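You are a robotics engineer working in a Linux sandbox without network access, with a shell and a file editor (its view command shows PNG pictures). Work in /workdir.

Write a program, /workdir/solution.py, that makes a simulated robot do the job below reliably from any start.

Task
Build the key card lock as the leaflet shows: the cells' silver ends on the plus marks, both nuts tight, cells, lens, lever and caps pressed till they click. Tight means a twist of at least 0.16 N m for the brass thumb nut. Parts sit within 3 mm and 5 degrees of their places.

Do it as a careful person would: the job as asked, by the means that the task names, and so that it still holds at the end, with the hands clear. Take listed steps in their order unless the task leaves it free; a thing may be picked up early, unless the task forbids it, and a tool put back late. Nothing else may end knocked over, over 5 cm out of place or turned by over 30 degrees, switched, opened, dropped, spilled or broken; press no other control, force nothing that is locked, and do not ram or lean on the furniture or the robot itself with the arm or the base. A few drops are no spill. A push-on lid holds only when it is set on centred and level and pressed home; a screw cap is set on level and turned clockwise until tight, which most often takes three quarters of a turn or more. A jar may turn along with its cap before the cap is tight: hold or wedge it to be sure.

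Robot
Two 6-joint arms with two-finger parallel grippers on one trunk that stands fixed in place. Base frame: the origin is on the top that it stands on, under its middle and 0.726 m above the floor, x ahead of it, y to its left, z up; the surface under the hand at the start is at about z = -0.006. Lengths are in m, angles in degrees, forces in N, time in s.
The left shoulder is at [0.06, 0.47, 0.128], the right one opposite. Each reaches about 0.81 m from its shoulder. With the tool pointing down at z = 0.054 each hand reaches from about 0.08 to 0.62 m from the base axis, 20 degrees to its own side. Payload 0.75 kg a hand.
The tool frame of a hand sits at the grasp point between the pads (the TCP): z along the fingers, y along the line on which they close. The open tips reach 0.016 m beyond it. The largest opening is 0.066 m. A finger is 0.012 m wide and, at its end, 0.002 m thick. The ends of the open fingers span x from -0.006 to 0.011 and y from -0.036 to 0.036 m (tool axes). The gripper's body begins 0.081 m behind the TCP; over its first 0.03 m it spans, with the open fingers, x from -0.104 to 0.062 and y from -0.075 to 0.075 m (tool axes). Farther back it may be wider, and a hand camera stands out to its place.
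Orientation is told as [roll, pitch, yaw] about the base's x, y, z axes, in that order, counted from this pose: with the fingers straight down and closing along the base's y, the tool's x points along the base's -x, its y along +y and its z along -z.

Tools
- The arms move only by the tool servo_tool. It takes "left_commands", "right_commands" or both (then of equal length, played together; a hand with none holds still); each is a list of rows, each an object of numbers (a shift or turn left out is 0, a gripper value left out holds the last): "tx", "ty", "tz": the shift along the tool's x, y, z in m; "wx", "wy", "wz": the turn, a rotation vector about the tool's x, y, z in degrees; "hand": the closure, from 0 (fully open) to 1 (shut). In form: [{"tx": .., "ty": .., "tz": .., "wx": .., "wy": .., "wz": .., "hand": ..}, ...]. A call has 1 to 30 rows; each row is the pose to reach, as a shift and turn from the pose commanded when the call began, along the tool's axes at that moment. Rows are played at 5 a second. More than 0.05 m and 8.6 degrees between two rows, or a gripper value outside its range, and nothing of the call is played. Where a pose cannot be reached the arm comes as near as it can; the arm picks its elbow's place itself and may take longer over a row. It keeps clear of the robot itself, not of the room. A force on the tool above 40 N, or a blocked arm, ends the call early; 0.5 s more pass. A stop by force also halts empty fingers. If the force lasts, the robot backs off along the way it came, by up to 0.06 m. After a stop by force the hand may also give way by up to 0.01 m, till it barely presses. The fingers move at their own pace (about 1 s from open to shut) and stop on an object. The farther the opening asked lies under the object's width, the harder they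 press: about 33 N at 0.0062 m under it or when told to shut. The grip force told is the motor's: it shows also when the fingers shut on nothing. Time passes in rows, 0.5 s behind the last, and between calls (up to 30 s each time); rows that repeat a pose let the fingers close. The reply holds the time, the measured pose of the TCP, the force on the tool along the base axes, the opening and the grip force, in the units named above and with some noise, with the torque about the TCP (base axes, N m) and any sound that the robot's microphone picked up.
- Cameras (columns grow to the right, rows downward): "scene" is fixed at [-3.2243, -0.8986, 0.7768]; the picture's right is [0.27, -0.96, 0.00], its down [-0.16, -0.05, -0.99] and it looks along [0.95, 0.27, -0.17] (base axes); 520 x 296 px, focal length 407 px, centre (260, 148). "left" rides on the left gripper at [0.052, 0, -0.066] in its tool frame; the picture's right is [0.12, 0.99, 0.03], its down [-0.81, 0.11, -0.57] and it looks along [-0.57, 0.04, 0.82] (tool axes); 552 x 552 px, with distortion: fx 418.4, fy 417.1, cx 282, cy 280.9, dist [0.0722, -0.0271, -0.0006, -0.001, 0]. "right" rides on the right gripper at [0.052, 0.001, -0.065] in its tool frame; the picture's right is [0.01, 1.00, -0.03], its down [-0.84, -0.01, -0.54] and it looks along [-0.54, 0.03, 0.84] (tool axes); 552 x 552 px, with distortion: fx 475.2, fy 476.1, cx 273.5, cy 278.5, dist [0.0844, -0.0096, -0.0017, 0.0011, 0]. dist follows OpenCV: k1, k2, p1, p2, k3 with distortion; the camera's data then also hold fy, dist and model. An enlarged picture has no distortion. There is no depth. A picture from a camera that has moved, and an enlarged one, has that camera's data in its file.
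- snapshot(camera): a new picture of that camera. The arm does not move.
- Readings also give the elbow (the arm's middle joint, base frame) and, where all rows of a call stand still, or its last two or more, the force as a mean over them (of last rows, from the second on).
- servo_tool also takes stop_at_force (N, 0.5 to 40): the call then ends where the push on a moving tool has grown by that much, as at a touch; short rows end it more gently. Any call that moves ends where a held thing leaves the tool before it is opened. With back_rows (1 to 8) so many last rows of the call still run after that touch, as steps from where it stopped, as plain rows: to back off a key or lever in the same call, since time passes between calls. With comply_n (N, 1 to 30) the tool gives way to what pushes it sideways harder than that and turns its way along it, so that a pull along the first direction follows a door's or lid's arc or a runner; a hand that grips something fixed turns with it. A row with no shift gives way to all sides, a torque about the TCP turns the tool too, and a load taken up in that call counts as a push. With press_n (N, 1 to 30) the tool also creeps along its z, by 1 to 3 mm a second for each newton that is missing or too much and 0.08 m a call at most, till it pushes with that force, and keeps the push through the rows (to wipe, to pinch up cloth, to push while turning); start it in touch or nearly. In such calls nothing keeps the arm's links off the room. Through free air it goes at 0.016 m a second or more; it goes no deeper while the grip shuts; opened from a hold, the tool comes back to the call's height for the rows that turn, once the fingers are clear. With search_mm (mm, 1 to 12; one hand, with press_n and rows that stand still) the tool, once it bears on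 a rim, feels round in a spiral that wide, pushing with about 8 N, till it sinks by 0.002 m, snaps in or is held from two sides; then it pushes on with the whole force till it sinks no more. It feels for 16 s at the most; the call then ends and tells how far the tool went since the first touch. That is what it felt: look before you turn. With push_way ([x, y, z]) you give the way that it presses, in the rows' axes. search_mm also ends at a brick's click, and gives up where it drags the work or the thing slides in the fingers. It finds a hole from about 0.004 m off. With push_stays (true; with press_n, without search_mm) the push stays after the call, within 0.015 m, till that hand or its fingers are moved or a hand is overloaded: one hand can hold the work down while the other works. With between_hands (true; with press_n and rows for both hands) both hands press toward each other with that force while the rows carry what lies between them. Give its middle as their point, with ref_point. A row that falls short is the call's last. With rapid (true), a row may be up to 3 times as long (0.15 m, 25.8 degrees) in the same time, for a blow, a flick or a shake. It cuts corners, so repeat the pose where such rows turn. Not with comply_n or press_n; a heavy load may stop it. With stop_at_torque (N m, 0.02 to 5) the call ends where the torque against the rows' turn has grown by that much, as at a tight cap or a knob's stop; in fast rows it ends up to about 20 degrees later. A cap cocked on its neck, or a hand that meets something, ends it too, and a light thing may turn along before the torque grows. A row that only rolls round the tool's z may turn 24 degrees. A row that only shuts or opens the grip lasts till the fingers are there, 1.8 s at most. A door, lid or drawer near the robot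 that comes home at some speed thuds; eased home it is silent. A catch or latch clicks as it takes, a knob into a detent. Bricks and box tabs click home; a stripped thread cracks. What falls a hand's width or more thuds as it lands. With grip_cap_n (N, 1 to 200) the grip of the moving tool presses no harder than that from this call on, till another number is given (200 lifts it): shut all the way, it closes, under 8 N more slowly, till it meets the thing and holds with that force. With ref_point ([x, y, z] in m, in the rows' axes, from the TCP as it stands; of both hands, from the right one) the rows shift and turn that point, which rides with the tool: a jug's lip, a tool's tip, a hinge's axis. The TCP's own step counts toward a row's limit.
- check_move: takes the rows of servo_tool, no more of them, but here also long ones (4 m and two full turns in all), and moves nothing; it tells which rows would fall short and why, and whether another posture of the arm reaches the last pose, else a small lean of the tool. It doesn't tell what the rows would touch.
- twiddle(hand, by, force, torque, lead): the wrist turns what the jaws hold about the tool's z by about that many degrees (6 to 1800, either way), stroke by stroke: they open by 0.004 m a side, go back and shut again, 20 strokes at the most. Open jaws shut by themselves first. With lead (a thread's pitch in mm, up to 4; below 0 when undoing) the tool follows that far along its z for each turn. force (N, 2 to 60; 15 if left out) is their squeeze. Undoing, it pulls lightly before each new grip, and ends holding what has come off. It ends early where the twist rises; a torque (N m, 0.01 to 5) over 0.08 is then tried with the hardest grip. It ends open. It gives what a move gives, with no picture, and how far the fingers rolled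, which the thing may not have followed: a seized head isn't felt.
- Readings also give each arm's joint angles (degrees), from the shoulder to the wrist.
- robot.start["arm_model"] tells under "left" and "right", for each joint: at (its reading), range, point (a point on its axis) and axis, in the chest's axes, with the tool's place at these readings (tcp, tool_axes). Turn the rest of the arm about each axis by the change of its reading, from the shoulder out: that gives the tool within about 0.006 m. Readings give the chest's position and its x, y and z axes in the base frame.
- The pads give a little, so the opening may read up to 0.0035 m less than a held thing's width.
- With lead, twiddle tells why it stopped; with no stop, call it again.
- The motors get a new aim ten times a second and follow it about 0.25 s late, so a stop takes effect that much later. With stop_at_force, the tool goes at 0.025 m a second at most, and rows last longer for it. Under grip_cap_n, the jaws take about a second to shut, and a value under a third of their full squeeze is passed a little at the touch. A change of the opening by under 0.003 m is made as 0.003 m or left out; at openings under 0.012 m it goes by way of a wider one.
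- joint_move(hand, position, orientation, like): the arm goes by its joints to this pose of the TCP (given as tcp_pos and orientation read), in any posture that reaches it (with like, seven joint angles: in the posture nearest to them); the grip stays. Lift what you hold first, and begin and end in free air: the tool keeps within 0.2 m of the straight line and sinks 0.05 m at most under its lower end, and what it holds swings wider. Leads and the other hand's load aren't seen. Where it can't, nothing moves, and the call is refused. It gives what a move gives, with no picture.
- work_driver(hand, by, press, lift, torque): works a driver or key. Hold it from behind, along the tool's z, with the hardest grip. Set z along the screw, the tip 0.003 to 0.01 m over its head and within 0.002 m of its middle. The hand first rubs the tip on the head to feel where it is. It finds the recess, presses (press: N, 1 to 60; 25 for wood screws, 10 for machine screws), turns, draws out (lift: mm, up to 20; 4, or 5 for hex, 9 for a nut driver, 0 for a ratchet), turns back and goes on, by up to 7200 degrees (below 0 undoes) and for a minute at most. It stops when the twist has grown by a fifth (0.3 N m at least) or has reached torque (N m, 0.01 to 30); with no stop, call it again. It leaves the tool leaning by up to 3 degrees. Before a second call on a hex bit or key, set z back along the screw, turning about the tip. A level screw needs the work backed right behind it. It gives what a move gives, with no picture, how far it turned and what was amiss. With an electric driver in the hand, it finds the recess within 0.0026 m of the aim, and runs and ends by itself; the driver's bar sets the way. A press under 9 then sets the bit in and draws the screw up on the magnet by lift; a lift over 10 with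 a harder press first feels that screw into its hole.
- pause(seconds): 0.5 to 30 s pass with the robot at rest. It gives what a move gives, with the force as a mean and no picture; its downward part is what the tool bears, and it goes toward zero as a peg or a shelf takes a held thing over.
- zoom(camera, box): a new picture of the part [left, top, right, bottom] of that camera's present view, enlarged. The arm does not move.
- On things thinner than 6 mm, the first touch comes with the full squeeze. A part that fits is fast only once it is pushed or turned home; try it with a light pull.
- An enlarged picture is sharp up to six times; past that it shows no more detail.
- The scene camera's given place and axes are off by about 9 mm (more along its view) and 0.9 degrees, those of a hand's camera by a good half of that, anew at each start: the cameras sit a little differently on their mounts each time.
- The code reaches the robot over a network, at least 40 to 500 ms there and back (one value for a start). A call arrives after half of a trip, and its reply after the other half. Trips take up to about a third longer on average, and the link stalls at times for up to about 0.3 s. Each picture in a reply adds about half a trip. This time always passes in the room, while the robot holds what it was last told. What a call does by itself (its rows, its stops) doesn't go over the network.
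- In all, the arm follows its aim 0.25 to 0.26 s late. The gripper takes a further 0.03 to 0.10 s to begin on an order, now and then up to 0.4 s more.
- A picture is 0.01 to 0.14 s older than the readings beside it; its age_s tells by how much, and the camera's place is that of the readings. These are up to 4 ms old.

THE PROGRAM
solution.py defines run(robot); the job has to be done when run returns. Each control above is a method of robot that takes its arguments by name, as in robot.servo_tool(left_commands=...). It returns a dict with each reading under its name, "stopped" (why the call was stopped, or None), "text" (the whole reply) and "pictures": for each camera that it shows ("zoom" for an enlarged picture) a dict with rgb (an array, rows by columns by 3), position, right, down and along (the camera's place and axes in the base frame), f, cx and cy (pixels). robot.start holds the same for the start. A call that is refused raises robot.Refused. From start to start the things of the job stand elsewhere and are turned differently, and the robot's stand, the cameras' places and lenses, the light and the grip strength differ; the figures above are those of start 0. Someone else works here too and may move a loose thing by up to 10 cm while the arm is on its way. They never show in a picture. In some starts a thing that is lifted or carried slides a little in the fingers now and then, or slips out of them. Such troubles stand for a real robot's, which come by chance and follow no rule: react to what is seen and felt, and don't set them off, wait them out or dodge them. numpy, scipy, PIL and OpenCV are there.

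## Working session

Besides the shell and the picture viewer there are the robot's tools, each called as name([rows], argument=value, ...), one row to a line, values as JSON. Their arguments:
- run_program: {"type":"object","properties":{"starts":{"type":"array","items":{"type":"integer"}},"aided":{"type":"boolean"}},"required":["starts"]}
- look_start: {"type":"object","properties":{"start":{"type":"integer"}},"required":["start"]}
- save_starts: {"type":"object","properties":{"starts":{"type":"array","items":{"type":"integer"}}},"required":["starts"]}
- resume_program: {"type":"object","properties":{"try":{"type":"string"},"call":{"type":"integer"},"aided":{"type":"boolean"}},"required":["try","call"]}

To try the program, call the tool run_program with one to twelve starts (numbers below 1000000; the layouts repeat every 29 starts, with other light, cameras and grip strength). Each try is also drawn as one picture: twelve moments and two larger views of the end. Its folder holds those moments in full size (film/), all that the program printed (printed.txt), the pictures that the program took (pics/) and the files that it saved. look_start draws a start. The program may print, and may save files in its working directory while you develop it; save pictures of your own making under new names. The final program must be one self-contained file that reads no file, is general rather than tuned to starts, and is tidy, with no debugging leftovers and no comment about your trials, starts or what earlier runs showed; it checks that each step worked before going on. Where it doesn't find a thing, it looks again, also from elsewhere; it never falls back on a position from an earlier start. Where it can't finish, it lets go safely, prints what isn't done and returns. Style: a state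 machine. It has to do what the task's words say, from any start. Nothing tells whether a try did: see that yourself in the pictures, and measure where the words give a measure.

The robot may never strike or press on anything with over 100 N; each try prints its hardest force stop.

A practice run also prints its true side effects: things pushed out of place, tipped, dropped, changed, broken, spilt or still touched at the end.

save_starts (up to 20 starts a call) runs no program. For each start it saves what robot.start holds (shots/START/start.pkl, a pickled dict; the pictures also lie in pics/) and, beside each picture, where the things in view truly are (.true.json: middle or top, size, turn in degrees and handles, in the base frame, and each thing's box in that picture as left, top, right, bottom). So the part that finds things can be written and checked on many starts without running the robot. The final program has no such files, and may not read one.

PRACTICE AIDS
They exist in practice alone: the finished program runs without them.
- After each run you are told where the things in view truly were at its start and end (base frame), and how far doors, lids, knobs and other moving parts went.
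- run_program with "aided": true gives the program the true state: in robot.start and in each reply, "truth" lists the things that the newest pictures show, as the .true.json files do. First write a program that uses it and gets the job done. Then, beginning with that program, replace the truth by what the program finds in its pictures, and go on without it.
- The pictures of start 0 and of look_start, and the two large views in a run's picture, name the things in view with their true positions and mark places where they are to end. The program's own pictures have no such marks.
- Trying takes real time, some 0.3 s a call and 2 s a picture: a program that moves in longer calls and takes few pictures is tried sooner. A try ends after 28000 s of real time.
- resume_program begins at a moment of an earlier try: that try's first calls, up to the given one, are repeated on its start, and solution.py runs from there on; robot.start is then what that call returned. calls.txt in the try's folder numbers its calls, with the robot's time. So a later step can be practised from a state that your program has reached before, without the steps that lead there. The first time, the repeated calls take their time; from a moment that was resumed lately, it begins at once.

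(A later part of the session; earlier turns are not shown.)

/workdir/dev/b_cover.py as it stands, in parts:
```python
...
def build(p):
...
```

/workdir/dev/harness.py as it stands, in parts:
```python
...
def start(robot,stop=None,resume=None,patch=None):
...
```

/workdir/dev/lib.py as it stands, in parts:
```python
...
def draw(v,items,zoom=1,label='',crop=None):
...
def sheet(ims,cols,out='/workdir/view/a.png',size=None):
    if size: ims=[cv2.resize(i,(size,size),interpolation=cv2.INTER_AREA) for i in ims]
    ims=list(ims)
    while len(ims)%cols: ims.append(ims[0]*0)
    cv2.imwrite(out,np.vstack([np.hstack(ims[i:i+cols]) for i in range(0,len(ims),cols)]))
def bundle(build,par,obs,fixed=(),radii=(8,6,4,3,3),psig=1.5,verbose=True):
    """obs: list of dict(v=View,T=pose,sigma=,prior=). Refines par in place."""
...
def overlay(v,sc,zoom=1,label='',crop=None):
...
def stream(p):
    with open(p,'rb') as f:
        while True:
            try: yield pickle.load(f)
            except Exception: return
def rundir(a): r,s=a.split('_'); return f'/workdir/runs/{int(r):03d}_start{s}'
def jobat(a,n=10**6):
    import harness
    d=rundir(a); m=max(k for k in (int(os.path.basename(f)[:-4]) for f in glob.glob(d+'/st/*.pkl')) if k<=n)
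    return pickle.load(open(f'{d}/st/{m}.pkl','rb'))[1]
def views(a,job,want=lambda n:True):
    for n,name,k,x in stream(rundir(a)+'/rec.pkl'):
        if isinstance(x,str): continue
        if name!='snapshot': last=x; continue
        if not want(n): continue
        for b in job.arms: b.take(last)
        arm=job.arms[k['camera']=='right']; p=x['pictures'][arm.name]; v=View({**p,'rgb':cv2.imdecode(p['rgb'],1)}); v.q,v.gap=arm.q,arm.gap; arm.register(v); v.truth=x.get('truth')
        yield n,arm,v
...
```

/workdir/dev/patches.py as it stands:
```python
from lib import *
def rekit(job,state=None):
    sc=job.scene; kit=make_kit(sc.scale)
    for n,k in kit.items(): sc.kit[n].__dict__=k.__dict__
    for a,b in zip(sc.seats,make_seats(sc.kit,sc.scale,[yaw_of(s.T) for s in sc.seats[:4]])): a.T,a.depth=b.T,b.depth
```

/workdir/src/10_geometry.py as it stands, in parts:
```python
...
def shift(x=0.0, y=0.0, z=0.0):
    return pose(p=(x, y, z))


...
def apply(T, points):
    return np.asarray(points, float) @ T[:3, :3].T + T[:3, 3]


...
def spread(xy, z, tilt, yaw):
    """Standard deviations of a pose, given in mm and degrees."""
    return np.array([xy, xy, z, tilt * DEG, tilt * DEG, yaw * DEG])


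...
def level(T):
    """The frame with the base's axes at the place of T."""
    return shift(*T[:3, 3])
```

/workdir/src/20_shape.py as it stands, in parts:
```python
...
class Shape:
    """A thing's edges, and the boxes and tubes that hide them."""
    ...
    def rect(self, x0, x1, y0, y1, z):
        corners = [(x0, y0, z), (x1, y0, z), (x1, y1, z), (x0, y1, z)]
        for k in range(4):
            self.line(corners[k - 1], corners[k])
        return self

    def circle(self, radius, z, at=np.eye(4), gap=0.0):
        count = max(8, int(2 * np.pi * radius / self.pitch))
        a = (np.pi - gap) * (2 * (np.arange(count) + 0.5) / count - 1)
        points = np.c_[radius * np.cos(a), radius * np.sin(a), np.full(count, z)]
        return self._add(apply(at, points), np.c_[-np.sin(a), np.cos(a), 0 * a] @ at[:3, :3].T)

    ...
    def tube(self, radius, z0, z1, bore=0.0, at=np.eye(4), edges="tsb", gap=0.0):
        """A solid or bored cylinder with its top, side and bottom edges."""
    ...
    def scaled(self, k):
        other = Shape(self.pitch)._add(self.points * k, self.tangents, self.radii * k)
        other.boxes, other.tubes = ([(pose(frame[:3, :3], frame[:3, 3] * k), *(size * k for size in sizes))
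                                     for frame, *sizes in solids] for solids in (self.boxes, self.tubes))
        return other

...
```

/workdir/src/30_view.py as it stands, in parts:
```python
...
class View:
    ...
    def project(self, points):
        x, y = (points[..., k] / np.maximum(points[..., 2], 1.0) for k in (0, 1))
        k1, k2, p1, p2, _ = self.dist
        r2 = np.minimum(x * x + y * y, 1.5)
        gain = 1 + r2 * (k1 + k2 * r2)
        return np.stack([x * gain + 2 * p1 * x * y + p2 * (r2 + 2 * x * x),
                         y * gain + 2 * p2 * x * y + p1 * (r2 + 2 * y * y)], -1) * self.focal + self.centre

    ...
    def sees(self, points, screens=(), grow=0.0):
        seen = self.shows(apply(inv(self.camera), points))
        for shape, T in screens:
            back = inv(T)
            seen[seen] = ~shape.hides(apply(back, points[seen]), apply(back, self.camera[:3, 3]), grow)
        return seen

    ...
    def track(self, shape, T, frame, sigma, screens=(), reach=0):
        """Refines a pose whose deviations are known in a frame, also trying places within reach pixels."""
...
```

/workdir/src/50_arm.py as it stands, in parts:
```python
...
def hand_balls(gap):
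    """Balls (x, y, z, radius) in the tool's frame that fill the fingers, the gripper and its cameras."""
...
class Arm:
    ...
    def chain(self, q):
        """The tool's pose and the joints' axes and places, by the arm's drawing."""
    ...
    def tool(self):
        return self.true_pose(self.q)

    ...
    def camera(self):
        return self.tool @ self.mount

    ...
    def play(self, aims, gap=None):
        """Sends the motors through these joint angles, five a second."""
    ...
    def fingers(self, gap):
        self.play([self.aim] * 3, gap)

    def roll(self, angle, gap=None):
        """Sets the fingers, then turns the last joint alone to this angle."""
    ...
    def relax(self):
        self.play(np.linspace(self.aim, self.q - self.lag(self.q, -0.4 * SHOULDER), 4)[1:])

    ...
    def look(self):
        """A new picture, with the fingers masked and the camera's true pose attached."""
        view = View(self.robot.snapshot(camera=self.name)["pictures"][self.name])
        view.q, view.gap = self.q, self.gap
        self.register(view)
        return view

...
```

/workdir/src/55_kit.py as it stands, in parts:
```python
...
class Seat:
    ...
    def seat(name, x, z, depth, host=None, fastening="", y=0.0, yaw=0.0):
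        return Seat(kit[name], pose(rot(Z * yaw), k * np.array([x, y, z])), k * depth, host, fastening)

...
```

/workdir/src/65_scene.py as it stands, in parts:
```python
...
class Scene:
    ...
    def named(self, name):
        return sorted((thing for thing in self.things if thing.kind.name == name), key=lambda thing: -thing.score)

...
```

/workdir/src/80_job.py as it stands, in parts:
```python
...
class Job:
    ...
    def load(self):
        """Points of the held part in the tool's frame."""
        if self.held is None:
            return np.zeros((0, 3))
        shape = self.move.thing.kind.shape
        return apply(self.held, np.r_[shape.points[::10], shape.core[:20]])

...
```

```bash
cd /workdir; grep -v "route\|trim\|#\|glided\|landed\|close\|INSPECT\|CHOOSE\|PICK" runs/018_start0/log.txt | cut -c1-200 | head -150
```

```text
CHECK cover @0 t=0
  located 0.80 0.80 [-0.27 0.48 -0.74] [0. 0.02 -0.01]
  sits cover 0.85 [1.02 -0.3 1.83 0.1 0.06 0.02]
  plan nut right cost 19 (0,0) gaps 36,36 from [ 208. -273.] to [130. -40.] lean 0
  seen nut 0.56 [0.23 -0.59 0.28 0.11 0.04 -0. ]
  gripped 22.10 22.13 [-0.27 -0.2 -0.3 0.14 0.03 0.24] [-0.2 -1.1 0. ]
  held 0.78 22.10 [-0.25 -0.11 -0.3 0.14 0.17 0.24]
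SET_DOWN nut @13 t=538
SETBACK the right arm stopped: stopped (right hand): the held thing left the tool; the commanded pose is now the measured one
RECOVER nut @14 t=540
  plan nut right cost 19 (0,0) gaps 36,36 from [  54. -240.] to [130. -40.] lean 0
  seen nut 0.44 [-1.7 -0.05 1.27 -0.05 0.11 -0. ]
  gripped 21.60 22.13 [0.2 -0.07 0.49 0.2 0.15 0.15] [-0.2 -1. -0.1]
  held 0.71 21.60 [-0.01 -0.02 1.19 0.21 0.9 0.15]
SET_DOWN nut @27 t=559
  held 0.70 21.60 [-0.04 -0.01 1.18 0.2 0.62 0.15]
  down [0.68 -1.09 -0.49 0.25 -0.02 0.08] [-1.2 -2.5 7.7]
  plan nut left cost 5 (0,5) gaps 36,29 from [130. -40.] to seat lean 0
  seen nut 0.50 [-1.47 0.14 2.31 0.05 0.07 0. ]
  gripped 21.60 22.13 [-1.07 -0.74 -1.14 0.09 -0.08 0.03] [0. -1.7 4.3]
  held 0.68 21.60 [-1.35 0.06 -0.21 0.14 0.69 0.03]
FIT nut @43 t=581
  held 0.67 21.60 [-1.68 0.04 0.43 0.16 0.71 0.03]
  located 0.64 0.80 [0.21 0.95 -0.34] [-0.07 -1.43 -0.02]
  held 0.69 21.60 [-1.85 0.07 0.65 0.21 0.65 0.03]
  located 0.61 0.77 [-0.3 1.64 -0.32] [-0.29 -1.54 -0.03]
  push 2.00 [-0.34 0.87 9.31] [1.24 0.82 0.16] [-1.1 1. -0.6] 21.60
  push 2.00 [-0.35 0.33 6.83] [-0.1 -0.07 -0.06] [0.1 -0.1 7.6] 21.60
  push 2.00 [-0.43 0.35 6.52] [-0.25 -0.18 0.04] [-4. 4.3 15.7] 21.60
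TIGHTEN nut @51 t=591
  stroke [1.32 -0.12 13.65] 0.70 [0.04, 0.16, 0.02] [-0.6 0.5 -0.3] 22.00 13.00
     [(-128.0, [0.053, 0.066])]
  twiddle None 150.00 2 [-0.54 0.01 13.18]
  twiddle None 150.00 3 [-0.57 -0.43 6.64]
  twiddle None 150.00 2 [-5.75 2.32 6.15]
  twiddle the grip shut on nothing 0.00 0 [-7.7 1.62 5.78]
CHECK nut @65 t=701
  located 0.65 0.76 [1.47 0.23 -1.24] [-0.17 0.04 0. ]
  sits nut 0.57 [-1.17 -1.38 6.28 1.68 -0.78 0. ]
  plan nut none
SEARCH nut @67 t=703
  plan nut none
SEARCH nut @71 t=708
  plan nut none
SEARCH nut @76 t=717
  plan nut right cost 11 (0,3) gaps 36,29 from [ 210. -237.] to seat lean 0
  seen nut 0.58 [-4.69 -0.39 1.23 0.18 0.23 -0. ]
  gripped 21.50 22.13 [-0.45 -0.55 -0.83 0.04 0.12 -0.2 ] [1.1 0. 3.5]
  held 0.69 21.50 [-0.31 -0.13 -0.64 -0.07 0.47 -0.2 ]
FIT nut @87 t=734
  held 0.63 21.50 [-0.25 -0.16 -0.62 -0.17 0.65 -0.2 ]
  located 0.62 0.75 [0.88 1.4 -1.84] [-0.9 -1.59 0.12]
  held 0.70 21.50 [-0.21 -0.13 -0.71 -0.27 0.49 -0.2 ]
  located 0.54 0.64 [1.55 1.51 -1.68] [-1.03 -1.26 0.08]
  push 2.00 [0. 0.03 14.34] [0.35 -0.47 0.36] [-3.5 -6.3 8.8] 21.50
  push 2.00 [-0.06 -0.09 14.14] [0.39 -0.31 0.23] [-2.3 -6.3 11. ] 21.50
TIGHTEN nut @98 t=751
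  stroke [0.21 0.05 14.66] 0.89 [-0.07, 0.03, 0.04] [2.8 5.1 -0.3] 22.00 12.90
     [(-133.0, [0.053, 0.066])]
  twiddle None 150.00 2 [0.08 -1.59 14.59]
  twiddle None 150.00 3 [-0.95 -1.25 8.48]
  twiddle None 150.00 2 [-0.09 0.66 9.12]
  twiddle None 150.00 3 [-0.98 -0.65 8.58]
CHECK nut @112 t=836
  located 0.62 0.67 [1.49 1.83 -1.42] [-0.27 -1.71 -0.03]
  sits nut 0.60 [1.15 -1.55 5.61 0.87 0.94 -0. ]
  plan lever right cost 51 (0,0) gaps 26,26 from [ 429. -208.] to [  87. -220.] lean 4
  seen lever 0.57 [-0.69 0.4 -0.23 0.61 0.1 1.9 ]
  gripped 11.50 11.90 [-0.7 0.7 -0.3 0.05 0.02 -0.02] [0.2 -0.5 5.5]
  held 0.79 11.50 [-0.7 -0.31 -0.21 0.39 0.46 0.23]
SET_DOWN lever @123 t=850
  held 0.80 11.50 [-0.87 -0.3 0.26 0.44 0.09 0.3 ]
  down [1.8 1.01 -0.34 -0.1 0.28 -0.16] [0.2 -1.1 8.3]
  plan lever right cost 45 (12,11) gaps 40,40 from [  87. -220.] to [  69. -220.] lean 37
  seen lever 0.55 [-0.27 0.27 1.29 0.41 -0.19 -0.08]
  gripped 25.10 25.85 [-0.22 -0.4 -0.42 0.23 0.29 -0.13] [0.3 -0.8 -0.1]
  held 0.70 25.10 [-0.55 -0. -0.31 0.48 1.1 -0.16]
SET_DOWN lever @140 t=872
  held 0.75 25.10 [-0.49 -0. -0.36 0.3 0.64 0.18]
  down [-0.65 2.08 2.3 -0.47 -0.66 0.06] [0.3 -0.7 6.6]
  plan lever right cost 0 (0,0) gaps 40,33 from [  70. -220.] to seat lean 0
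  seen lever 0.47 [-4.25 -4.54 -1.84 -0.47 0.16 -3.55]
  gripped 25.20 25.85 [-0.9 0.58 -0.65 -0.1 -0.13 0.26] [0.4 0. 3. ]
  held 0.50 25.20 [-0.2 0.02 -1.1 -0.1 -1.46 -0.55]
FIT lever @157 t=895
  held 0.51 25.20 [-0.41 -0.22 -0.87 -0.42 -0.93 -0.56]
  located 0.66 0.00 [1.39 2.17 -2.09] [-0.22 -0.16 0.05]
  held 0.51 25.20 [-0.47 -0.21 -0.86 -0.68 -0.86 -1.01]
  located 0.63 0.00 [1.86 2.34 -2.06] [-0.22 -0.16 0.05]
  push 2.00 [-0.39 -0.24 25.71] [0.17 -0. 0.1 ] [-0.3 -1.5 -0.3] 25.20
  push 2.00 [-0.22 -1.86 15.01] [-0.72 0.15 0.13] [-2.2 -2.4 -1.5] 25.20
  push 2.00 [-0.29 -1.17 7.45] [-0.66 0.23 0.1 ] [0.2 1.1 0.8] 25.20
  push 2.00 [-0.76 -0.73 2.88] [-0.29 0.26 0.19] [1. 0.8 8.2] 25.20
  push 2.00 [-0.7 -0.42 2.45] [0.13 0.07 -0.02] [-1.2 -1.4 16.9] 25.20
  push 4.67 [-0.98 -0.55 2.39] [0.12 0.08 0.09] [-1.8 -2.9 11.9] 25.20
  push 8.22 [-1.38 -0.64 1.98] [0.08 0.1 0.05] [-1.7 -3.4 13.3] 25.20
  SOUND heard: snap
  push 12.96 [-1.47 -1.31 -0.01] [-0.03 0.06 0.04] [-1. -2.2 15.6] 25.20
CHECK lever @176 t=927
  located 0.63 0.00 [0.88 2.08 -2.19] [-0.22 -0.16 0.05]
  sits lever 0.55 [0.79 -1.1 4.58 -0.31 -0.21 0.79]
  plan keyhole cap right cost 5 (0,5) gaps 36,29 from [111.  59.] to seat lean 0
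  seen keyhole cap 0.73 [2.44 -0.57 -1.44 0.12 -0.13 -0. ]
  gripped 21.10 22.32 [-0.62 -0.53 -0.59 0.27 -0.15 -0.01] [-1. -2.1 5.2]
  held 0.65 21.10 [-0.59 0.01 -0.38 0.22 -0.23 -0.01]
FIT keyhole cap @188 t=942
  held 0.65 21.10 [-0.59 -0.03 -0.37 0.19 0.12 -0.01]
  located 0.70 0.78 [1.61 1.84 -0.7 ] [-0.43 -1.01 1.84]
  held 0.50 21.00 [0.01 -0.11 1.2 0.22 2.11 -0. ]
  located 0.46 0.66 [1.26 2.73 -1.47] [-0.48 -1.04 1.76]
  push 2.00 [0.25 0.64 6.93] [1.71 0.72 -0.34] [-2.6 -3.7 5.8] 20.90
  push 2.00 [0.05 0.53 4.22] [0.26 0.3 0.1 ] [-3.4 -5.1 4.6] 20.90
  push 2.00 [-0.1 0.7 3.84] [0.5 0.06 0.23] [-2.4 -2.4 14.9] 20.90
  push 4.67 [-0.17 0.32 3.87] [0.28 -0.17 0.09] [0.1 -0.6 14.4] 20.90
  SOUND heard: snap
  push 8.22 [-0.44 0.48 2.9 ] [0.35 -0.08 0.02] [1.6 2.1 15.1] 20.90
CHECK keyhole cap @206 t=972
  located 0.60 0.78 [1.3 2.77 -1.35] [-0.51 -1.72 1.87]
  sits keyhole cap 0.66 [1.83 -0.56 2.23 0.62 -0.31 0. ]
  plan lens right cost 6 (0,6) gaps 53,46 from [ 469. -300.] to seat lean 0
  seen lens 0.76 [0.49 -0.42 -1.33 0.11 -0.21 -0. ]
  gripped 37.80 39.06 [-1.06 -0.59 -0.51 -0.08 -0.07 0.02] [-0.8 0. 2.6]
  held 0.81 37.80 [-1.05 -0.04 -0.64 -0.19 0.13 0.02]
FIT lens @217 t=986
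  held 0.69 37.60 [-0.55 -0.07 2.88 -0.23 -0.85 0.02]
  located 0.58 0.76 [0.97 2.54 -1.32] [-0.45 -1.06 1.94]
  held 0.72 37.60 [-0.52 -0.06 2.85 -0.43 -0.92 0.02]
  located 0.49 0.71 [0.68 2.9 -1.81] [-0.42 -1.12 1.99]
  push 2.00 [0.04 -0.04 3.53] [-0.74 0.33 0.41] [-2.5 -6.9 -1.1] 37.60
  push 2.00 [-0.01 -0.32 2.81] [0.41 -0.13 -0.11] [3.6 7.8 2.8] 37.60
  push 4.67 [0.19 0.42 2.65] [0.08 -0.09 0.04] [-2.4 -4.8 4.6] 37.60
  push 8.22 [0.07 0.2 2.22] [0.35 -0.08 -0.11] [0.4 2.7 16.5] 37.60
  SOUND heard: snap
  push 12.96 [-0.34 -1.38 1.44] [-0.16 -0.11 0.06] [-1.4 -2.2 14.2] 37.60
CHECK lens @232 t=1011
  located 0.50 0.75 [0.61 1.61 -2.3 ] [-0.46 -1.06 1.88]
  sits lens 0.72 [1.45 -0.55 1.77 0.92 -0.53 -0. ]
  plan lever cap left cost 1 (0,1) gaps 40,33 from [180.  43.] to seat lean 0
  seen lever cap 0.63 [-1.83 -1.87 0.23 0.33 0.06 0. ]
  gripped 25.00 26.04 [0. -0.52 -1.55 -0.06 0.12 -0.03] [0.2 -0.6 4.9]
  held 0.72 25.00 [-0.53 0.04 -1.15 -0.01 0.38 -0.03]
FIT lever cap @243 t=1026
  held 0.68 25.00 [-0.46 0.07 -1.32 -0.04 0.33 -0.03]
  located 0.59 0.50 [-0.18 -0.91 0.25] [-1.03 -0.85 4.59]
  held 0.65 25.00 [-0.43 0.01 -1.35 0.08 0.49 -0.03]
  located 0.45 0.26 [-0.06 0.13 -0.49] [-0.73 -1.61 4.6 ]
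  push 2.00 [-0.15 -0.23 3. ] [0.45 0.53 0.15] [-1.8 4. -0.8] 25.00
  push 2.00 [-0.07 0.47 1.41] [-0.28 -0.11 -0.03] [2.7 -6.9 1.8] 25.00
  push 2.00 [-0.07 0.48 1.4 ] [-0.25 -0.16 -0.05] [-1.9 3. 2.3] 25.00
  push 4.67 [0.05 0.15 1.21] [-0.02 -0.09 -0.1 ] [-1.7 2.8 8.4] 25.00
```

```bash
cd /workdir; tail -n 12 runs/018_start0/log.txt; sed -n '420,428p' runs/018_start0/calls.txt; cat > /workdir/solution.py <<'E'
import sys
sys.path.insert(0,'/workdir/dev')
from harness import *
from patches import *
import lib
def tighten(self):
    note=lib.note
    arm, width, point = self.arm, self.arm.gap, 9 * Z
    self.held = None
    def tell(tag):
        a=((arm.aim - arm.q)[5] / DEG, arm.reply[f"{arm.name}_ft_torque"])
        arm.play([arm.aim]*3)
        b=((arm.aim - arm.q)[5] / DEG, arm.reply[f"{arm.name}_ft_torque"])
        arm.look()
        note(tag, apply(arm.tool, point) - self.goal[:3, 3], *a,*b, arm.force, arm.gap, arm.reply[f"{arm.name}_gripper_force"],[(t["yaw"], t["foot_top_z"]) for t in self.robot.truth if "nut" in t["name"] and norm(1e3 * np.array(t["centre"]) - self.goal[:3, 3]) < 40])
    arm.roll(165 * DEG); tell('first')
    arm.relax()
    for stroke in range(7):
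        arm.roll(-165 * DEG, width + 9); tell('back')
        arm.roll(165 * DEG, width - 1.5); tell('stroke')
    arm.roll(-165 * DEG, width + 9)
    arm.play(np.linspace(arm.aim,arm.aim+np.eye(6)[5]*20*DEG,6)[1:]); tell('free')
    for d in (1.5,4.6,8):
        arm.fingers(width-d)
        for k in range(2):
            arm.play(np.linspace(arm.aim,arm.aim+np.eye(6)[5]*20*DEG,6)[1:]); tell(f'slow {d}')
    arm.fingers(width+9); tell('open')
    raise StopIteration
Job.tighten=tighten
def run(robot): start(robot,stop=lambda s,j:j.setbacks>3,resume='/workdir/runs/018_start0/st/51.pkl',patch=rekit)
E
```

```text
  push 2.00 [-0.07 0.47 1.41] [-0.28 -0.11 -0.03] [2.7 -6.9 1.8] 25.00
  push 2.00 [-0.07 0.48 1.4 ] [-0.25 -0.16 -0.05] [-1.9 3. 2.3] 25.00
  push 4.67 [0.05 0.15 1.21] [-0.02 -0.09 -0.1 ] [-1.7 2.8 8.4] 25.00
  SOUND heard: snap
  push 8.22 [0.31 0.28 0.18] [-0.17 -0.04 -0.11] [-1.1 1.7 10.9] 25.00
CHECK lever cap @257 t=1048
  # 259
  located 0.58 0.41 [0.77 0.08 -1.72] [-1.71 -1.76 4.54]
  sits lever cap 0.69 [1.49 -1.07 2.2 1.56 0.84 -0. ]
CHOOSE lever cap @259 t=1050
FINISH lever cap @259 t=1050
   route 0 7
420 584.3 s snapshot
421 586.5 s servo_tool
422 588.1 s servo_tool
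423 589.5 s servo_tool
424 590.9 s servo_tool
425 592.5 s servo_tool
426 594.1 s servo_tool
427 595.4 s servo_tool
428 598.0 s servo_tool
```

resume_program(try="018_start0", call=424, aided=true)

```text
start 0: the program ran to its end; ended at 720 s after 87 calls; force stops 1, the hardest at 48 N; side effects: none; picture: runs/019_start0/film.png
truly, at the start (base frame, m): lock motor middle [0.414, 0.246, 0.002], turned 148.0 degrees; spring ring middle [0.463, 0.242, -0.001], turned -95.0 degrees; lock cover middle [0.403, 0.037, 0.01], turned -109.0 degrees; orange lock cell middle [0.485, 0.451, 0.0], turned -90.0 degrees; orange lock cell middle [0.289, 0.31, 0.0], turned 93.0 degrees; door lever middle [0.388, -0.19, 0.004], turned 177.0 degrees; card lock leaflet middle [0.6, 0.074, 0.122], turned -100.0 degrees
truly, at the end (base frame, m): lock cover middle [0.285, 0.056, 0.038], turned -97.0 degrees; brass thumb nut middle [0.26, 0.392, 0.0], turned -173.0 degrees; reader lens middle [0.471, -0.304, 0.0], turned -5.0 degrees; carton of spare cells middle [0.539, 0.577, 0.022], turned -117.0 degrees; carton of blank cards middle [0.496, -0.49, 0.023], turned -115.0 degrees
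ile "/workdir/src/80_job.py", line 32, in run
    state = getattr(self, state.name.lower())()
  File "/workdir/src/80_job.py", line 467, in recover
    self.lose(self.trail[-2], (self.trail[-2] + arm.tool[:3, 3]) / 2, arm.tool[:3, 3])
              ~~~~~~~~~~^^^^
IndexError: list index out of range

sim 720 real 216 cpu 14
```

```bash
cd /workdir; grep -v "#" runs/019_start0/log.txt | cut -c1-200 | head -150
```

```text
TIGHTEN nut @0 t=0
first [2.66 -1.48 14.54] 0.53 [-0.12, -0.04, 0.05] 0.20 [-0.1, -0.11, 0.0] [4.5 -2.8 9.6] 21.60 32.80 [(77.0, [0.067, 0.08]), (-156.0, [0.054, 0.067])]
back [2.57 -1.44 14.76] -0.70 [-0.08, -0.02, 0.05] -0.11 [-0.05, -0.04, 0.01] [0.8 -1.1 -0.4] 30.60 0.00 [(77.0, [0.067, 0.08]), (-156.0, [0.054, 0.067])]
stroke [0.95 0.01 14.44] 0.93 [0.03, 0.12, 0.0] 0.10 [0.16, 0.13, 0.04] [-2.9 1.4 0.8] 22.10 9.20 [(105.0, [0.066, 0.079]), (-128.0, [0.053, 0.066])]
back [2.23 -0.78 14.44] -0.71 [0.0, 0.03, -0.02] -0.32 [0.02, 0.02, -0.05] [0. 0. -0.4] 31.10 0.00 [(105.0, [0.066, 0.079]), (-128.0, [0.053, 0.066])]
stroke [1.07 -0.03 14.33] 0.60 [0.13, 0.11, 0.03] 0.30 [0.08, 0.13, 0.0] [-1.4 2.3 0.7] 22.10 9.50 [(136.0, [0.065, 0.078]), (-98.0, [0.052, 0.065])]
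back [2.43 -0.74 14.4 ] -0.77 [0.08, 0.05, 0.04] -0.16 [0.05, 0.1, -0.02] [0.3 -1.4 -0.9] 31.10 0.00 [(136.0, [0.065, 0.078]), (-98.0, [0.052, 0.065])]
stroke [1.13 -0.09 14.45] 0.84 [0.13, 0.14, -0.01] 0.30 [0.12, 0.06, 0.04] [-2.3 1.6 0.2] 22.10 9.00 [(167.0, [0.064, 0.077]), (-67.0, [0.051, 0.064])]
back [2.58 -0.31 14.45] -0.38 [-0.06, -0.01, 0.0] 0.01 [-0.05, -0.02, -0.01] [-0.3 -0.5 -1.1] 31.10 0.00 [(167.0, [0.064, 0.077]), (-67.0, [0.051, 0.064])]
stroke [0.82 0.08 14.2 ] 0.32 [0.07, 0.05, 0.0] 0.19 [0.14, 0.08, 0.08] [-2. 2. -0.4] 22.10 9.50 [(-163.0, [0.063, 0.076]), (-38.0, [0.05, 0.063])]
back [1.99 -0.9 14.2 ] -0.70 [-0.01, 0.0, 0.02] -0.40 [0.03, 0.04, -0.03] [0.5 -0.4 -0.9] 31.10 0.20 [(-163.0, [0.063, 0.076]), (-38.0, [0.05, 0.063])]
stroke [5.3 -3.3 15.69] 0.60 [-0.08, -0.04, 0.09] 0.60 [-0.09, -0.02, 0.09] [2.8 -3.2 -0.8] 21.00 5.30 [(-85.0, [0.063, 0.076]), (72.0, [0.05, 0.063])]
back [3.54 -2.06 15.61] -1.00 [0.07, 0.05, -0.02] -0.31 [0.05, 0.0, -0.01] [0. -1.6 -0.9] 31.00 0.10 [(-76.0, [0.062, 0.076]), (72.0, [0.05, 0.063])]
SETBACK the left arm stopped: stopped in row 9 (left hand): the force on the tool passed its limit at 48 N (the readings are from after the stop); the commanded pose is now the measured one
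RECOVER nut @50 t=667
CHOOSE nut @51 t=669
CHECK nut @51 t=669
  located 0.64 0.72 [0.52 1.79 -1.46] [-0.28 -1.53 0.02]
  sits nut 0.63 [0.85 -1.17 5.78 1.15 1. 0. ]
CHOOSE nut @53 t=670
  plan nut none
SEARCH nut @53 t=670
   route 0 7
   route 0 7
CHOOSE nut @57 t=676
  plan nut none
SEARCH nut @57 t=676
   route 0 7
  SOUND heard: thud
   route 0 7
CHOOSE nut @62 t=685
  plan nut none
SEARCH nut @62 t=685
   route 0 6.24
CHOOSE nut @64 t=688
  plan nut none
SEARCH nut @64 t=688
   route 0 7
CHOOSE nut @66 t=691
  plan nut none
SEARCH nut @66 t=691
   route 0 7
CHOOSE nut @68 t=693
  plan nut none
SEARCH nut @68 t=693
   route 0 7
CHOOSE nut @70 t=696
  plan nut none
SEARCH nut @70 t=696
   route 0 7
CHOOSE nut @72 t=698
  plan nut none
SEARCH nut @72 t=698
   route 0 4.00
CHOOSE nut @74 t=700
  plan nut none
SEARCH nut @74 t=700
   route 1 1.26
CHOOSE nut @77 t=704
  plan nut none
SEARCH nut @77 t=704
   route 0 4.59
CHOOSE nut @79 t=707
  plan nut left cost 17 (0,0) gaps 36,36 from [248. 435.] to [130. -40.] lean 0
INSPECT nut @79 t=707
   route 0 7
  seen nut 0.57 [-1.83 -0.58 2.33 0.09 0.08 -0. ]
PICK nut @81 t=710
  close 0.67 [-0.34 0.12 -0.31 -0.01 0.07 0. ]
  glided [0.11 -0.47 -0.68]
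  landed [0.11 -0.47 -0.68]
  gripped 21.70 22.13 [-0.85 -0.56 -1.52 0.12 -0.18 -0.2 ] [-0.2 0.1 2.2]
SETBACK the left arm stopped: stopped in row 5 (left hand): the held thing left the tool; the commanded pose is now the measured one
RECOVER nut @86 t=718
Traceback (most recent call last):
  File "/workdir/dev/harness.py", line 43, in start
    try: job.run(state)
         ~~~~~~~^^^^^^^
  File "/workdir/src/80_job.py", line 32, in run
    state = getattr(self, state.name.lower())()
  File "/workdir/src/80_job.py", line 467, in recover
    self.lose(self.trail[-2], (self.trail[-2] + arm.tool[:3, 3]) / 2, arm.tool[:3, 3])
              ~~~~~~~~~~^^^^
IndexError: list index out of range
```

```bash
cd /workdir/dev; cat > q.py <<'E'
from lib import *
last={}
for n,name,k,x in stream(rundir('16_34')+'/rec.pkl'):
    if name=='snapshot':
        c=[t['centre'][:2] for t in x['truth'] if 'orange' in t['name'] and t['centre'][2]<.02 and t['centre'][1]>0]
        if c and c!=last: print(n,c,end='; ')
        last=c
print()
for f in sorted(glob.glob('/workdir/shots/*/pics/*.true.json')):
    d=json.load(open(f)); d=d if isinstance(d,list) else d.get('things',d)
    for t in d:
        if 'leaflet' in t['name']: print(f.split('/')[3],t['centre'],t['size'],t['yaw'],t['foot_top_z'],[u['size'][0] for u in d if u['name']=='lock cover'])
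E
python q.py | uniq; python show.py 18_0 150 152 157 159 161 178 245 247 259 c=3 z=1 crop=276,280,200
```

```text
5 [[0.076, 0.062]]; 10 [[0.339, 0.264], [0.076, 0.062]]; 12 [[0.076, 0.062]]; 18 [[0.339, 0.264], [0.076, 0.062]]; 22 [[0.076, 0.062]]; 25 [[0.339, 0.264], [0.076, 0.062]]; 30 [[0.339, 0.264]]; 52 [[0.025, 0.138], [0.339, 0.264], [0.076, 0.062]]; 56 [[0.339, 0.264]]; 70 [[0.339, 0.264], [0.076, 0.062]]; 74 [[0.076, 0.062]]; 76 [[0.025, 0.138], [0.076, 0.062]]; 80 [[0.076, 0.062]]; 82 [[0.339, 0.264], [0.076, 0.062]]; 84 [[0.076, 0.062]]; 93 [[0.339, 0.264], [0.076, 0.062]]; 97 [[0.025, 0.138], [0.076, 0.062]]; 102 [[0.086, 0.146], [0.076, 0.062]]; 106 [[0.339, 0.264], [0.076, 0.062]]; 112 [[0.076, 0.062]]; 131 [[0.123, 0.15], [0.076, 0.062]]; 136 [[0.076, 0.062]]; 140 [[0.123, 0.15]]; 
0 [0.6, 0.074, 0.122] [0.406, 0.186, 0.257] -100.0 [-0.006, 0.25] [0.329]
15 [0.607, 0.051, 0.127] [0.407, 0.187, 0.257] -88.0 [-0.002, 0.255] [0.362]
2 [0.576, 0.169, 0.137] [0.443, 0.203, 0.28] -79.0 [-0.003, 0.276] [0.352]
23 [0.586, -0.039, 0.135] [0.434, 0.199, 0.274] -91.0 [-0.002, 0.272] [0.329]
25 [0.543, -0.125, 0.134] [0.432, 0.198, 0.273] -93.0 [-0.002, 0.271] [0.34]
26 [0.597, -0.126, 0.123] [0.389, 0.178, 0.246] -91.0 [0.0, 0.246] [0.336]
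28 [0.547, -0.012, 0.123] [0.417, 0.191, 0.263] -104.0 [-0.008, 0.255] [0.329]
35 [0.563, 0.084, 0.128] [0.412, 0.189, 0.26] -94.0 [-0.002, 0.258] [0.363]
36 [0.555, -0.107, 0.137] [0.439, 0.201, 0.277] -105.0 [-0.001, 0.276] [0.356]
39 [0.637, -0.055, 0.137] [0.45, 0.206, 0.284] -98.0 [-0.005, 0.279] [0.327]
```

View /workdir/view/a.png

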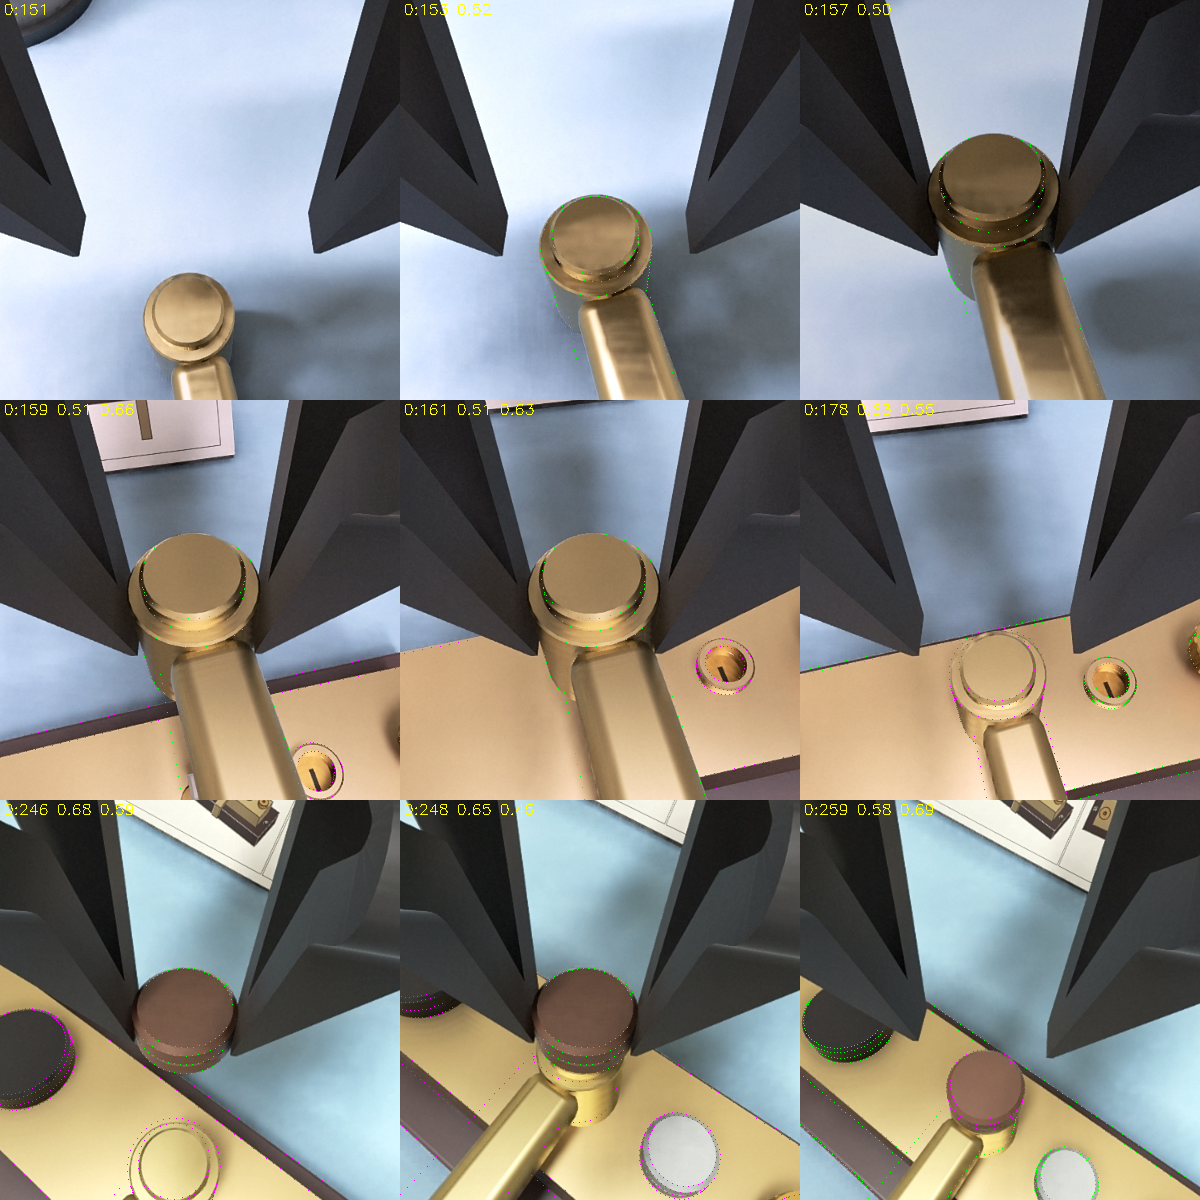

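```bash
cd /workdir/dev; cat > b_lever.py <<'E'
from lib import *
job=jobat('18_0',150); sc=job.scene; k=sc.scale
last=None
for n,name,kk,x in stream(rundir('18_0')+'/rec.pkl'):
    if name=='snapshot' and n>155:
        c=[(t['name'][-7:],t['yaw']) for t in x['truth'] if t['name'] in('door lever','square spindle','lever hub')]
        if c and c!=last: print(n,c,end='; ')
        last=c
def collect(build,par,want,name):
    obs=[]; S=build(par).scaled(k)
    for n,arm,v in views('18_0',job,want):
        j=jobat('18_0',n); TT=[t.T for t in j.scene.named(name)]+[sc.lock@shift(z=-.5*(name=='lever'))@s.T for s in j.scene.seats if s.kind.name==name and s.found is not None]
        if j.held is not None and j.seat.kind.name==name: TT.append(arm.tool@j.held)
        for T in TT:
            if v.sees(apply(T,S.points)).mean()<.4 or norm(v.camera[:3,3]-T[:3,3])>250: continue
            sig=spread(3,.3,.5,3); score,R=v.track(S,T,level(T),sig,reach=20)
            if score>.4:
                M=inv(v.camera)@R; M[:3,3]/=k; obs.append(dict(v=v,T=M,sigma=spread(1,.5,.5,1)))
    print(len(obs)); bundle(build,par,obs,fixed=('z0',),radii=(4,3,3,3)); obs.sort(key=lambda o:o['T'][2,3])
    return [draw(o['v'],[(build(par),o['T'])],2.5,crop=(*o['v'].project(apply(o['T'],(0,0,10 if name=='nut' else 28))),100)) for o in obs[::max(1,len(obs)//5)][:3]]
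def lever(p):
    s = Shape(1.5).tube(p['R'], p['z0'], p['z1']).tube(p['rb'], p['z1'], p['z2'],edges='t').tube(p['rt'], p['z1'], p['z3'],edges='t').rect(-4.75, 4.75, -4.75, 4.75, 0)
    for x in (-p['a'], p['a']):
        s.tube(p['r'], -111, -13, at=shift(x, 0, p['zb']) @ ALONG_Y, edges="s").tube(p['r'], 4, 28, at=shift(x, -108.8), edges="s")
    return s.box(-4, 4, -111, -13, 19.3, 31.5, "").box(-4, 4, -115, -102.6, 4, 28, "")
def nut(p):
    return Shape(1.0).tube(p['R'], p['z1'], p['z0']).tube(7, 0, 5, edges="").circle(p['r'], p['z2'])
ims=collect(lever,dict(R=13.8,z0=.5,z1=33.6,rb=10.6,z2=37.3,rt=9,z3=39,a=4,r=6.3,zb=25.4),lambda n:112<n<247,'lever')
ims+=collect(nut,dict(R=11.8,z1=5,z0=14,z2=14,r=3.15),lambda n:n<113,'nut')
sheet(ims,3)
E
python b_lever.py
```

```text
157 [('spindle', 83.0), ('r lever', 0.0)]; 159 [('ver hub', -97.0), ('spindle', 83.0), ('r lever', -95.0)]; 161 [('spindle', 83.0), ('r lever', -95.0)]; 178 [('spindle', 86.0), ('r lever', -94.0)]; 237 [('r lever', -94.0)]; 20
score 0.691 R=13.91, z0=0.50, z1=33.50, rb=10.81, z2=38.06, rt=9.81, z3=39.01, a=3.25, r=6.42, zb=25.44
19
score 0.673 R=11.79, z1=5.03, z0=14.00, z2=14.00, r=3.30
```

View /workdir/view/a.png

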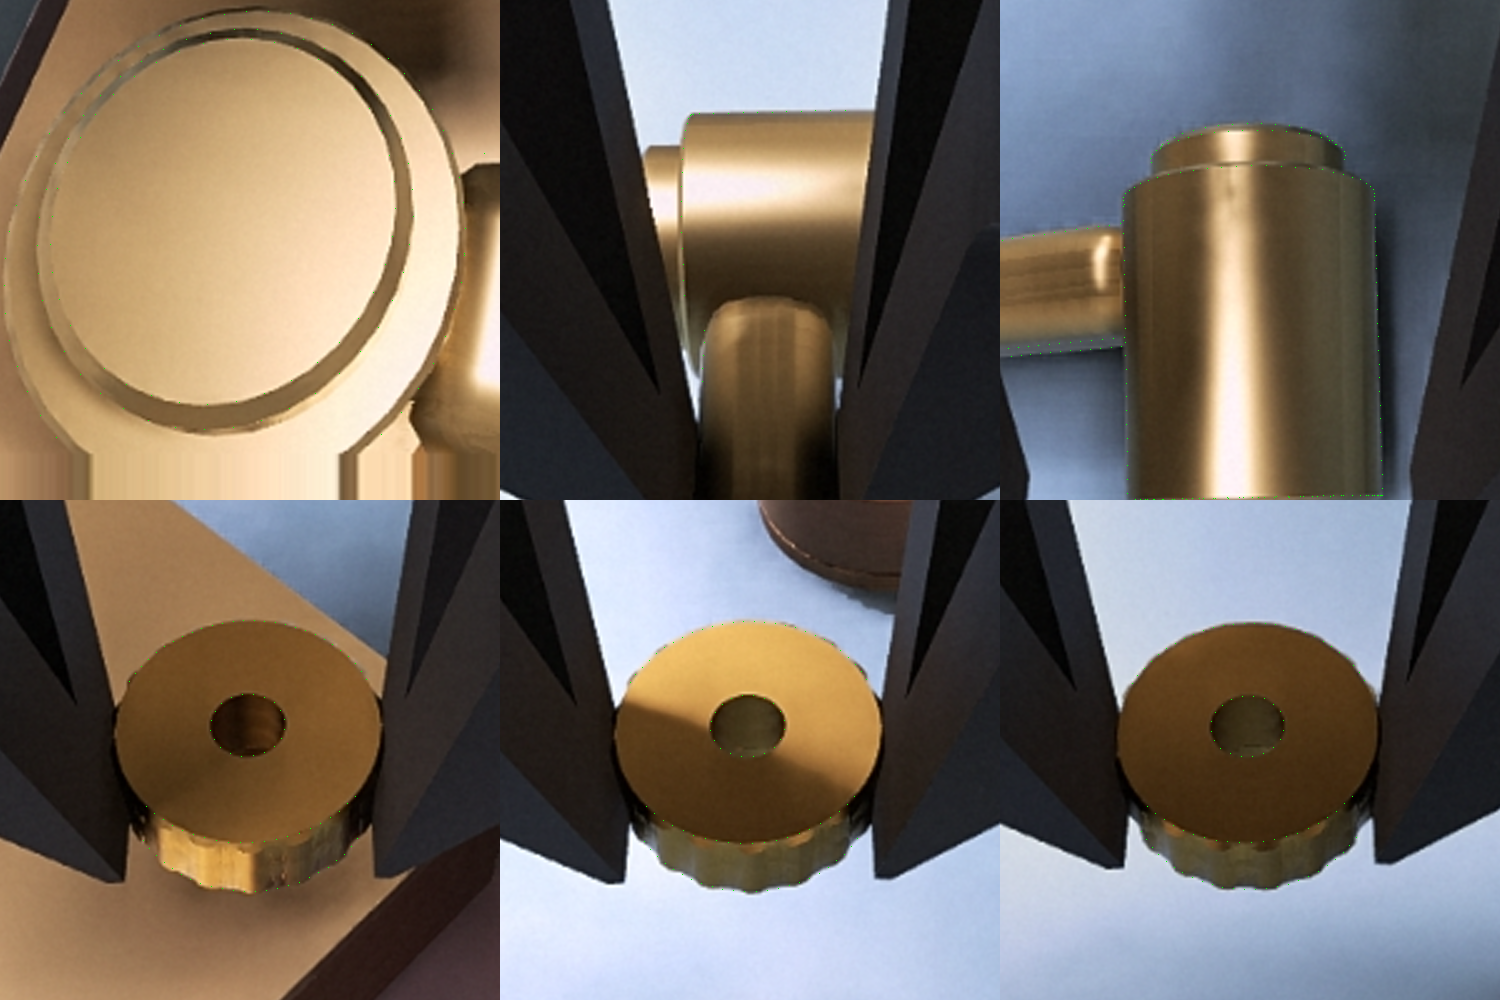

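```bash
cd /workdir/dev; cat > q.py <<'E'
from lib import *
R=[]
for d in sorted(glob.glob('/workdir/runs/01[5689]_*')):
    a=str(int(d.split('/')[-1][:3]))+'_'+d.split('start')[1]; job=jobat(a)
    for n,name,k,x in stream(d+'/rec.pkl'):
        if name!='joint_move': continue
        arm=job.arms[k['hand']=='right']; q=np.delete(k['like'],2)*DEG*(-arm.side,1,1,-arm.side,1,-arm.side)
        T,ax,P=arm.chain(q); H=hand_balls(66); B=apply(T,H[:,:3])
        def room(S): return (norm(B[:,None]-S,axis=2)-H[:,3:]).min()
        R.append((room(np.linspace(P[1],P[2],12)),room(np.linspace(P[1],P[1]-120*Z,8)),room(np.linspace(P[2],P[3],12)[:8]),a,n,isinstance(x,str),(q/DEG).round()))
for c in range(3):
    R.sort(key=lambda r:r[c])
    for r in R[:7]: print(np.round(r[:3]),*r[3:])
    print()
print([r for r in R if r[5]][:1])
E
python q.py
```

```text
[53. 68.  5.] 16_34 96 False [ 136.  -60.  136.    6.  118. -159.]
[85. 98. 56.] 15_23 89 False [ 80. -65. 129.   4. 114.  26.]
[86. 86. 62.] 16_23 270 False [  8. -35. 151.   3.  63.  -6.]
[86. 99. 56.] 16_23 89 False [ 79. -65. 129.   4. 114.  25.]
[86. 86. 62.] 15_23 313 False [  8. -35. 151.   3.  63.  -5.]
[87. 87. 62.] 16_23 295 False [-16. -39. 153.   4.  61.  32.]
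[87. 87. 62.] 15_23 341 False [-14. -29. 150.   1.  67. -12.]

[53. 68.  5.] 16_34 96 False [ 136.  -60.  136.    6.  118. -159.]
[86. 86. 62.] 16_23 270 False [  8. -35. 151.   3.  63.  -6.]
[86. 86. 62.] 15_23 313 False [  8. -35. 151.   3.  63.  -5.]
[87. 87. 62.] 16_23 295 False [-16. -39. 153.   4.  61.  32.]
[87. 87. 62.] 15_23 341 False [-14. -29. 150.   1.  67. -12.]
[89. 89. 64.] 19_0 76 False [ 22. -52. 136.   3.  92. -74.]
[94. 94. 62.] 16_23 299 True [-24. -30. 150.   7.  67.  19.]

[53. 68.  5.] 16_34 96 False [ 136.  -60.  136.    6.  118. -159.]
[175. 449.  40.] 18_0 219 False [  67.   43.   37.    4.   99. -152.]
[188. 446.  45.] 16_23 33 False [ 70.  38.  38. -20. 116. -65.]
[188. 446.  46.] 15_23 33 False [ 71.  38.  38. -20. 116. -65.]
[169. 261.  47.] 16_23 256 False [-65. -21. 105.  -0.  95. 151.]
[169. 262.  48.] 15_23 297 False [-65. -21. 105.  -0.  95. 151.]
[200. 462.  48.] 16_35 49 False [ 69.  14.  31. -13. 122.  28.]

[(np.float64(94.02473115823943), np.float64(94.02473115823943), np.float64(62.15754184003582), '16_23', 299, True, array([-24., -30., 150.,   7.,  67.,  19.]))]
```

```bash
cd /workdir/dev; cat > q.py <<'E'
from lib import *
job=jobat('16_23',298); sc=job.scene
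for n,name,k,x in stream(rundir('16_23')+'/rec.pkl'):
    if name=='joint_move' and n>290: print(n,np.round(k['position'],3)*1e3,np.round(k['orientation']),np.round(k['like']),x if isinstance(x,str) else x['left_joint angles'])
    elif n>295 and name=='servo_tool': print(n,x['left_tcp_pos'],x['left_joint angles'],x['left_finger_gap'])
ims=[]
for n,arm,v in views('16_23',job):
    if v.sees(np.array([[120.,470*arm.side,10],[60,400*arm.side,10],[60,540*arm.side,10]])).any() or n==297: ims.append(overlay(v,sc,1,str(n)))
print(len(ims)); sheet(ims[-6:],3)
E
python q.py
```

```text
294 [ 241. -436.  233.] [ 3.  1. -2.] [  7. -33.   0. 119.   3.  94.  10.] [11.0, -32.0, 0.0, 119.5, -3.4, 89.9, 9.6]
295 [203. 440.  75.] [  5.  -2. -51.] [ 16. -39.   0. 153.  -4.  61. -32.] [16.7, -37.9, 0.0, 153.3, -4.0, 61.5, -31.9]
296 [0.2018, 0.4398, 0.0731] [16.8, -38.0, 0.0, 153.5, -3.9, 61.3, -32.4] 0.0502
298 [0.2031, 0.4398, 0.1037] [16.6, -41.0, 0.0, 148.6, -3.7, 69.1, -32.7] 0.0502
299 [197. 435.  73.] [  4.   8. -45.] [ 24. -30.   0. 150.  -7.  67. -19.] it found no way there; nothing moved
300 [0.2031, 0.4406, 0.1337] [16.3, -42.9, 0.0, 143.6, -3.6, 76.1, -33.4] 0.0502
301 [197. 435.  73.] [  4.   8. -45.] [ 24. -30.   0. 150.  -7.  67. -19.] it found no way there; nothing moved
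302 [197. 435.  73.] [  4.   8. -45.] [ 24. -30.   0. 150.  -7.  67. -19.] it found no way there; nothing moved
303 [197. 435.  73.] [  4.   8. -45.] [ 24. -30.   0. 150.  -7.  67. -19.] it found no way there; nothing moved
5
```

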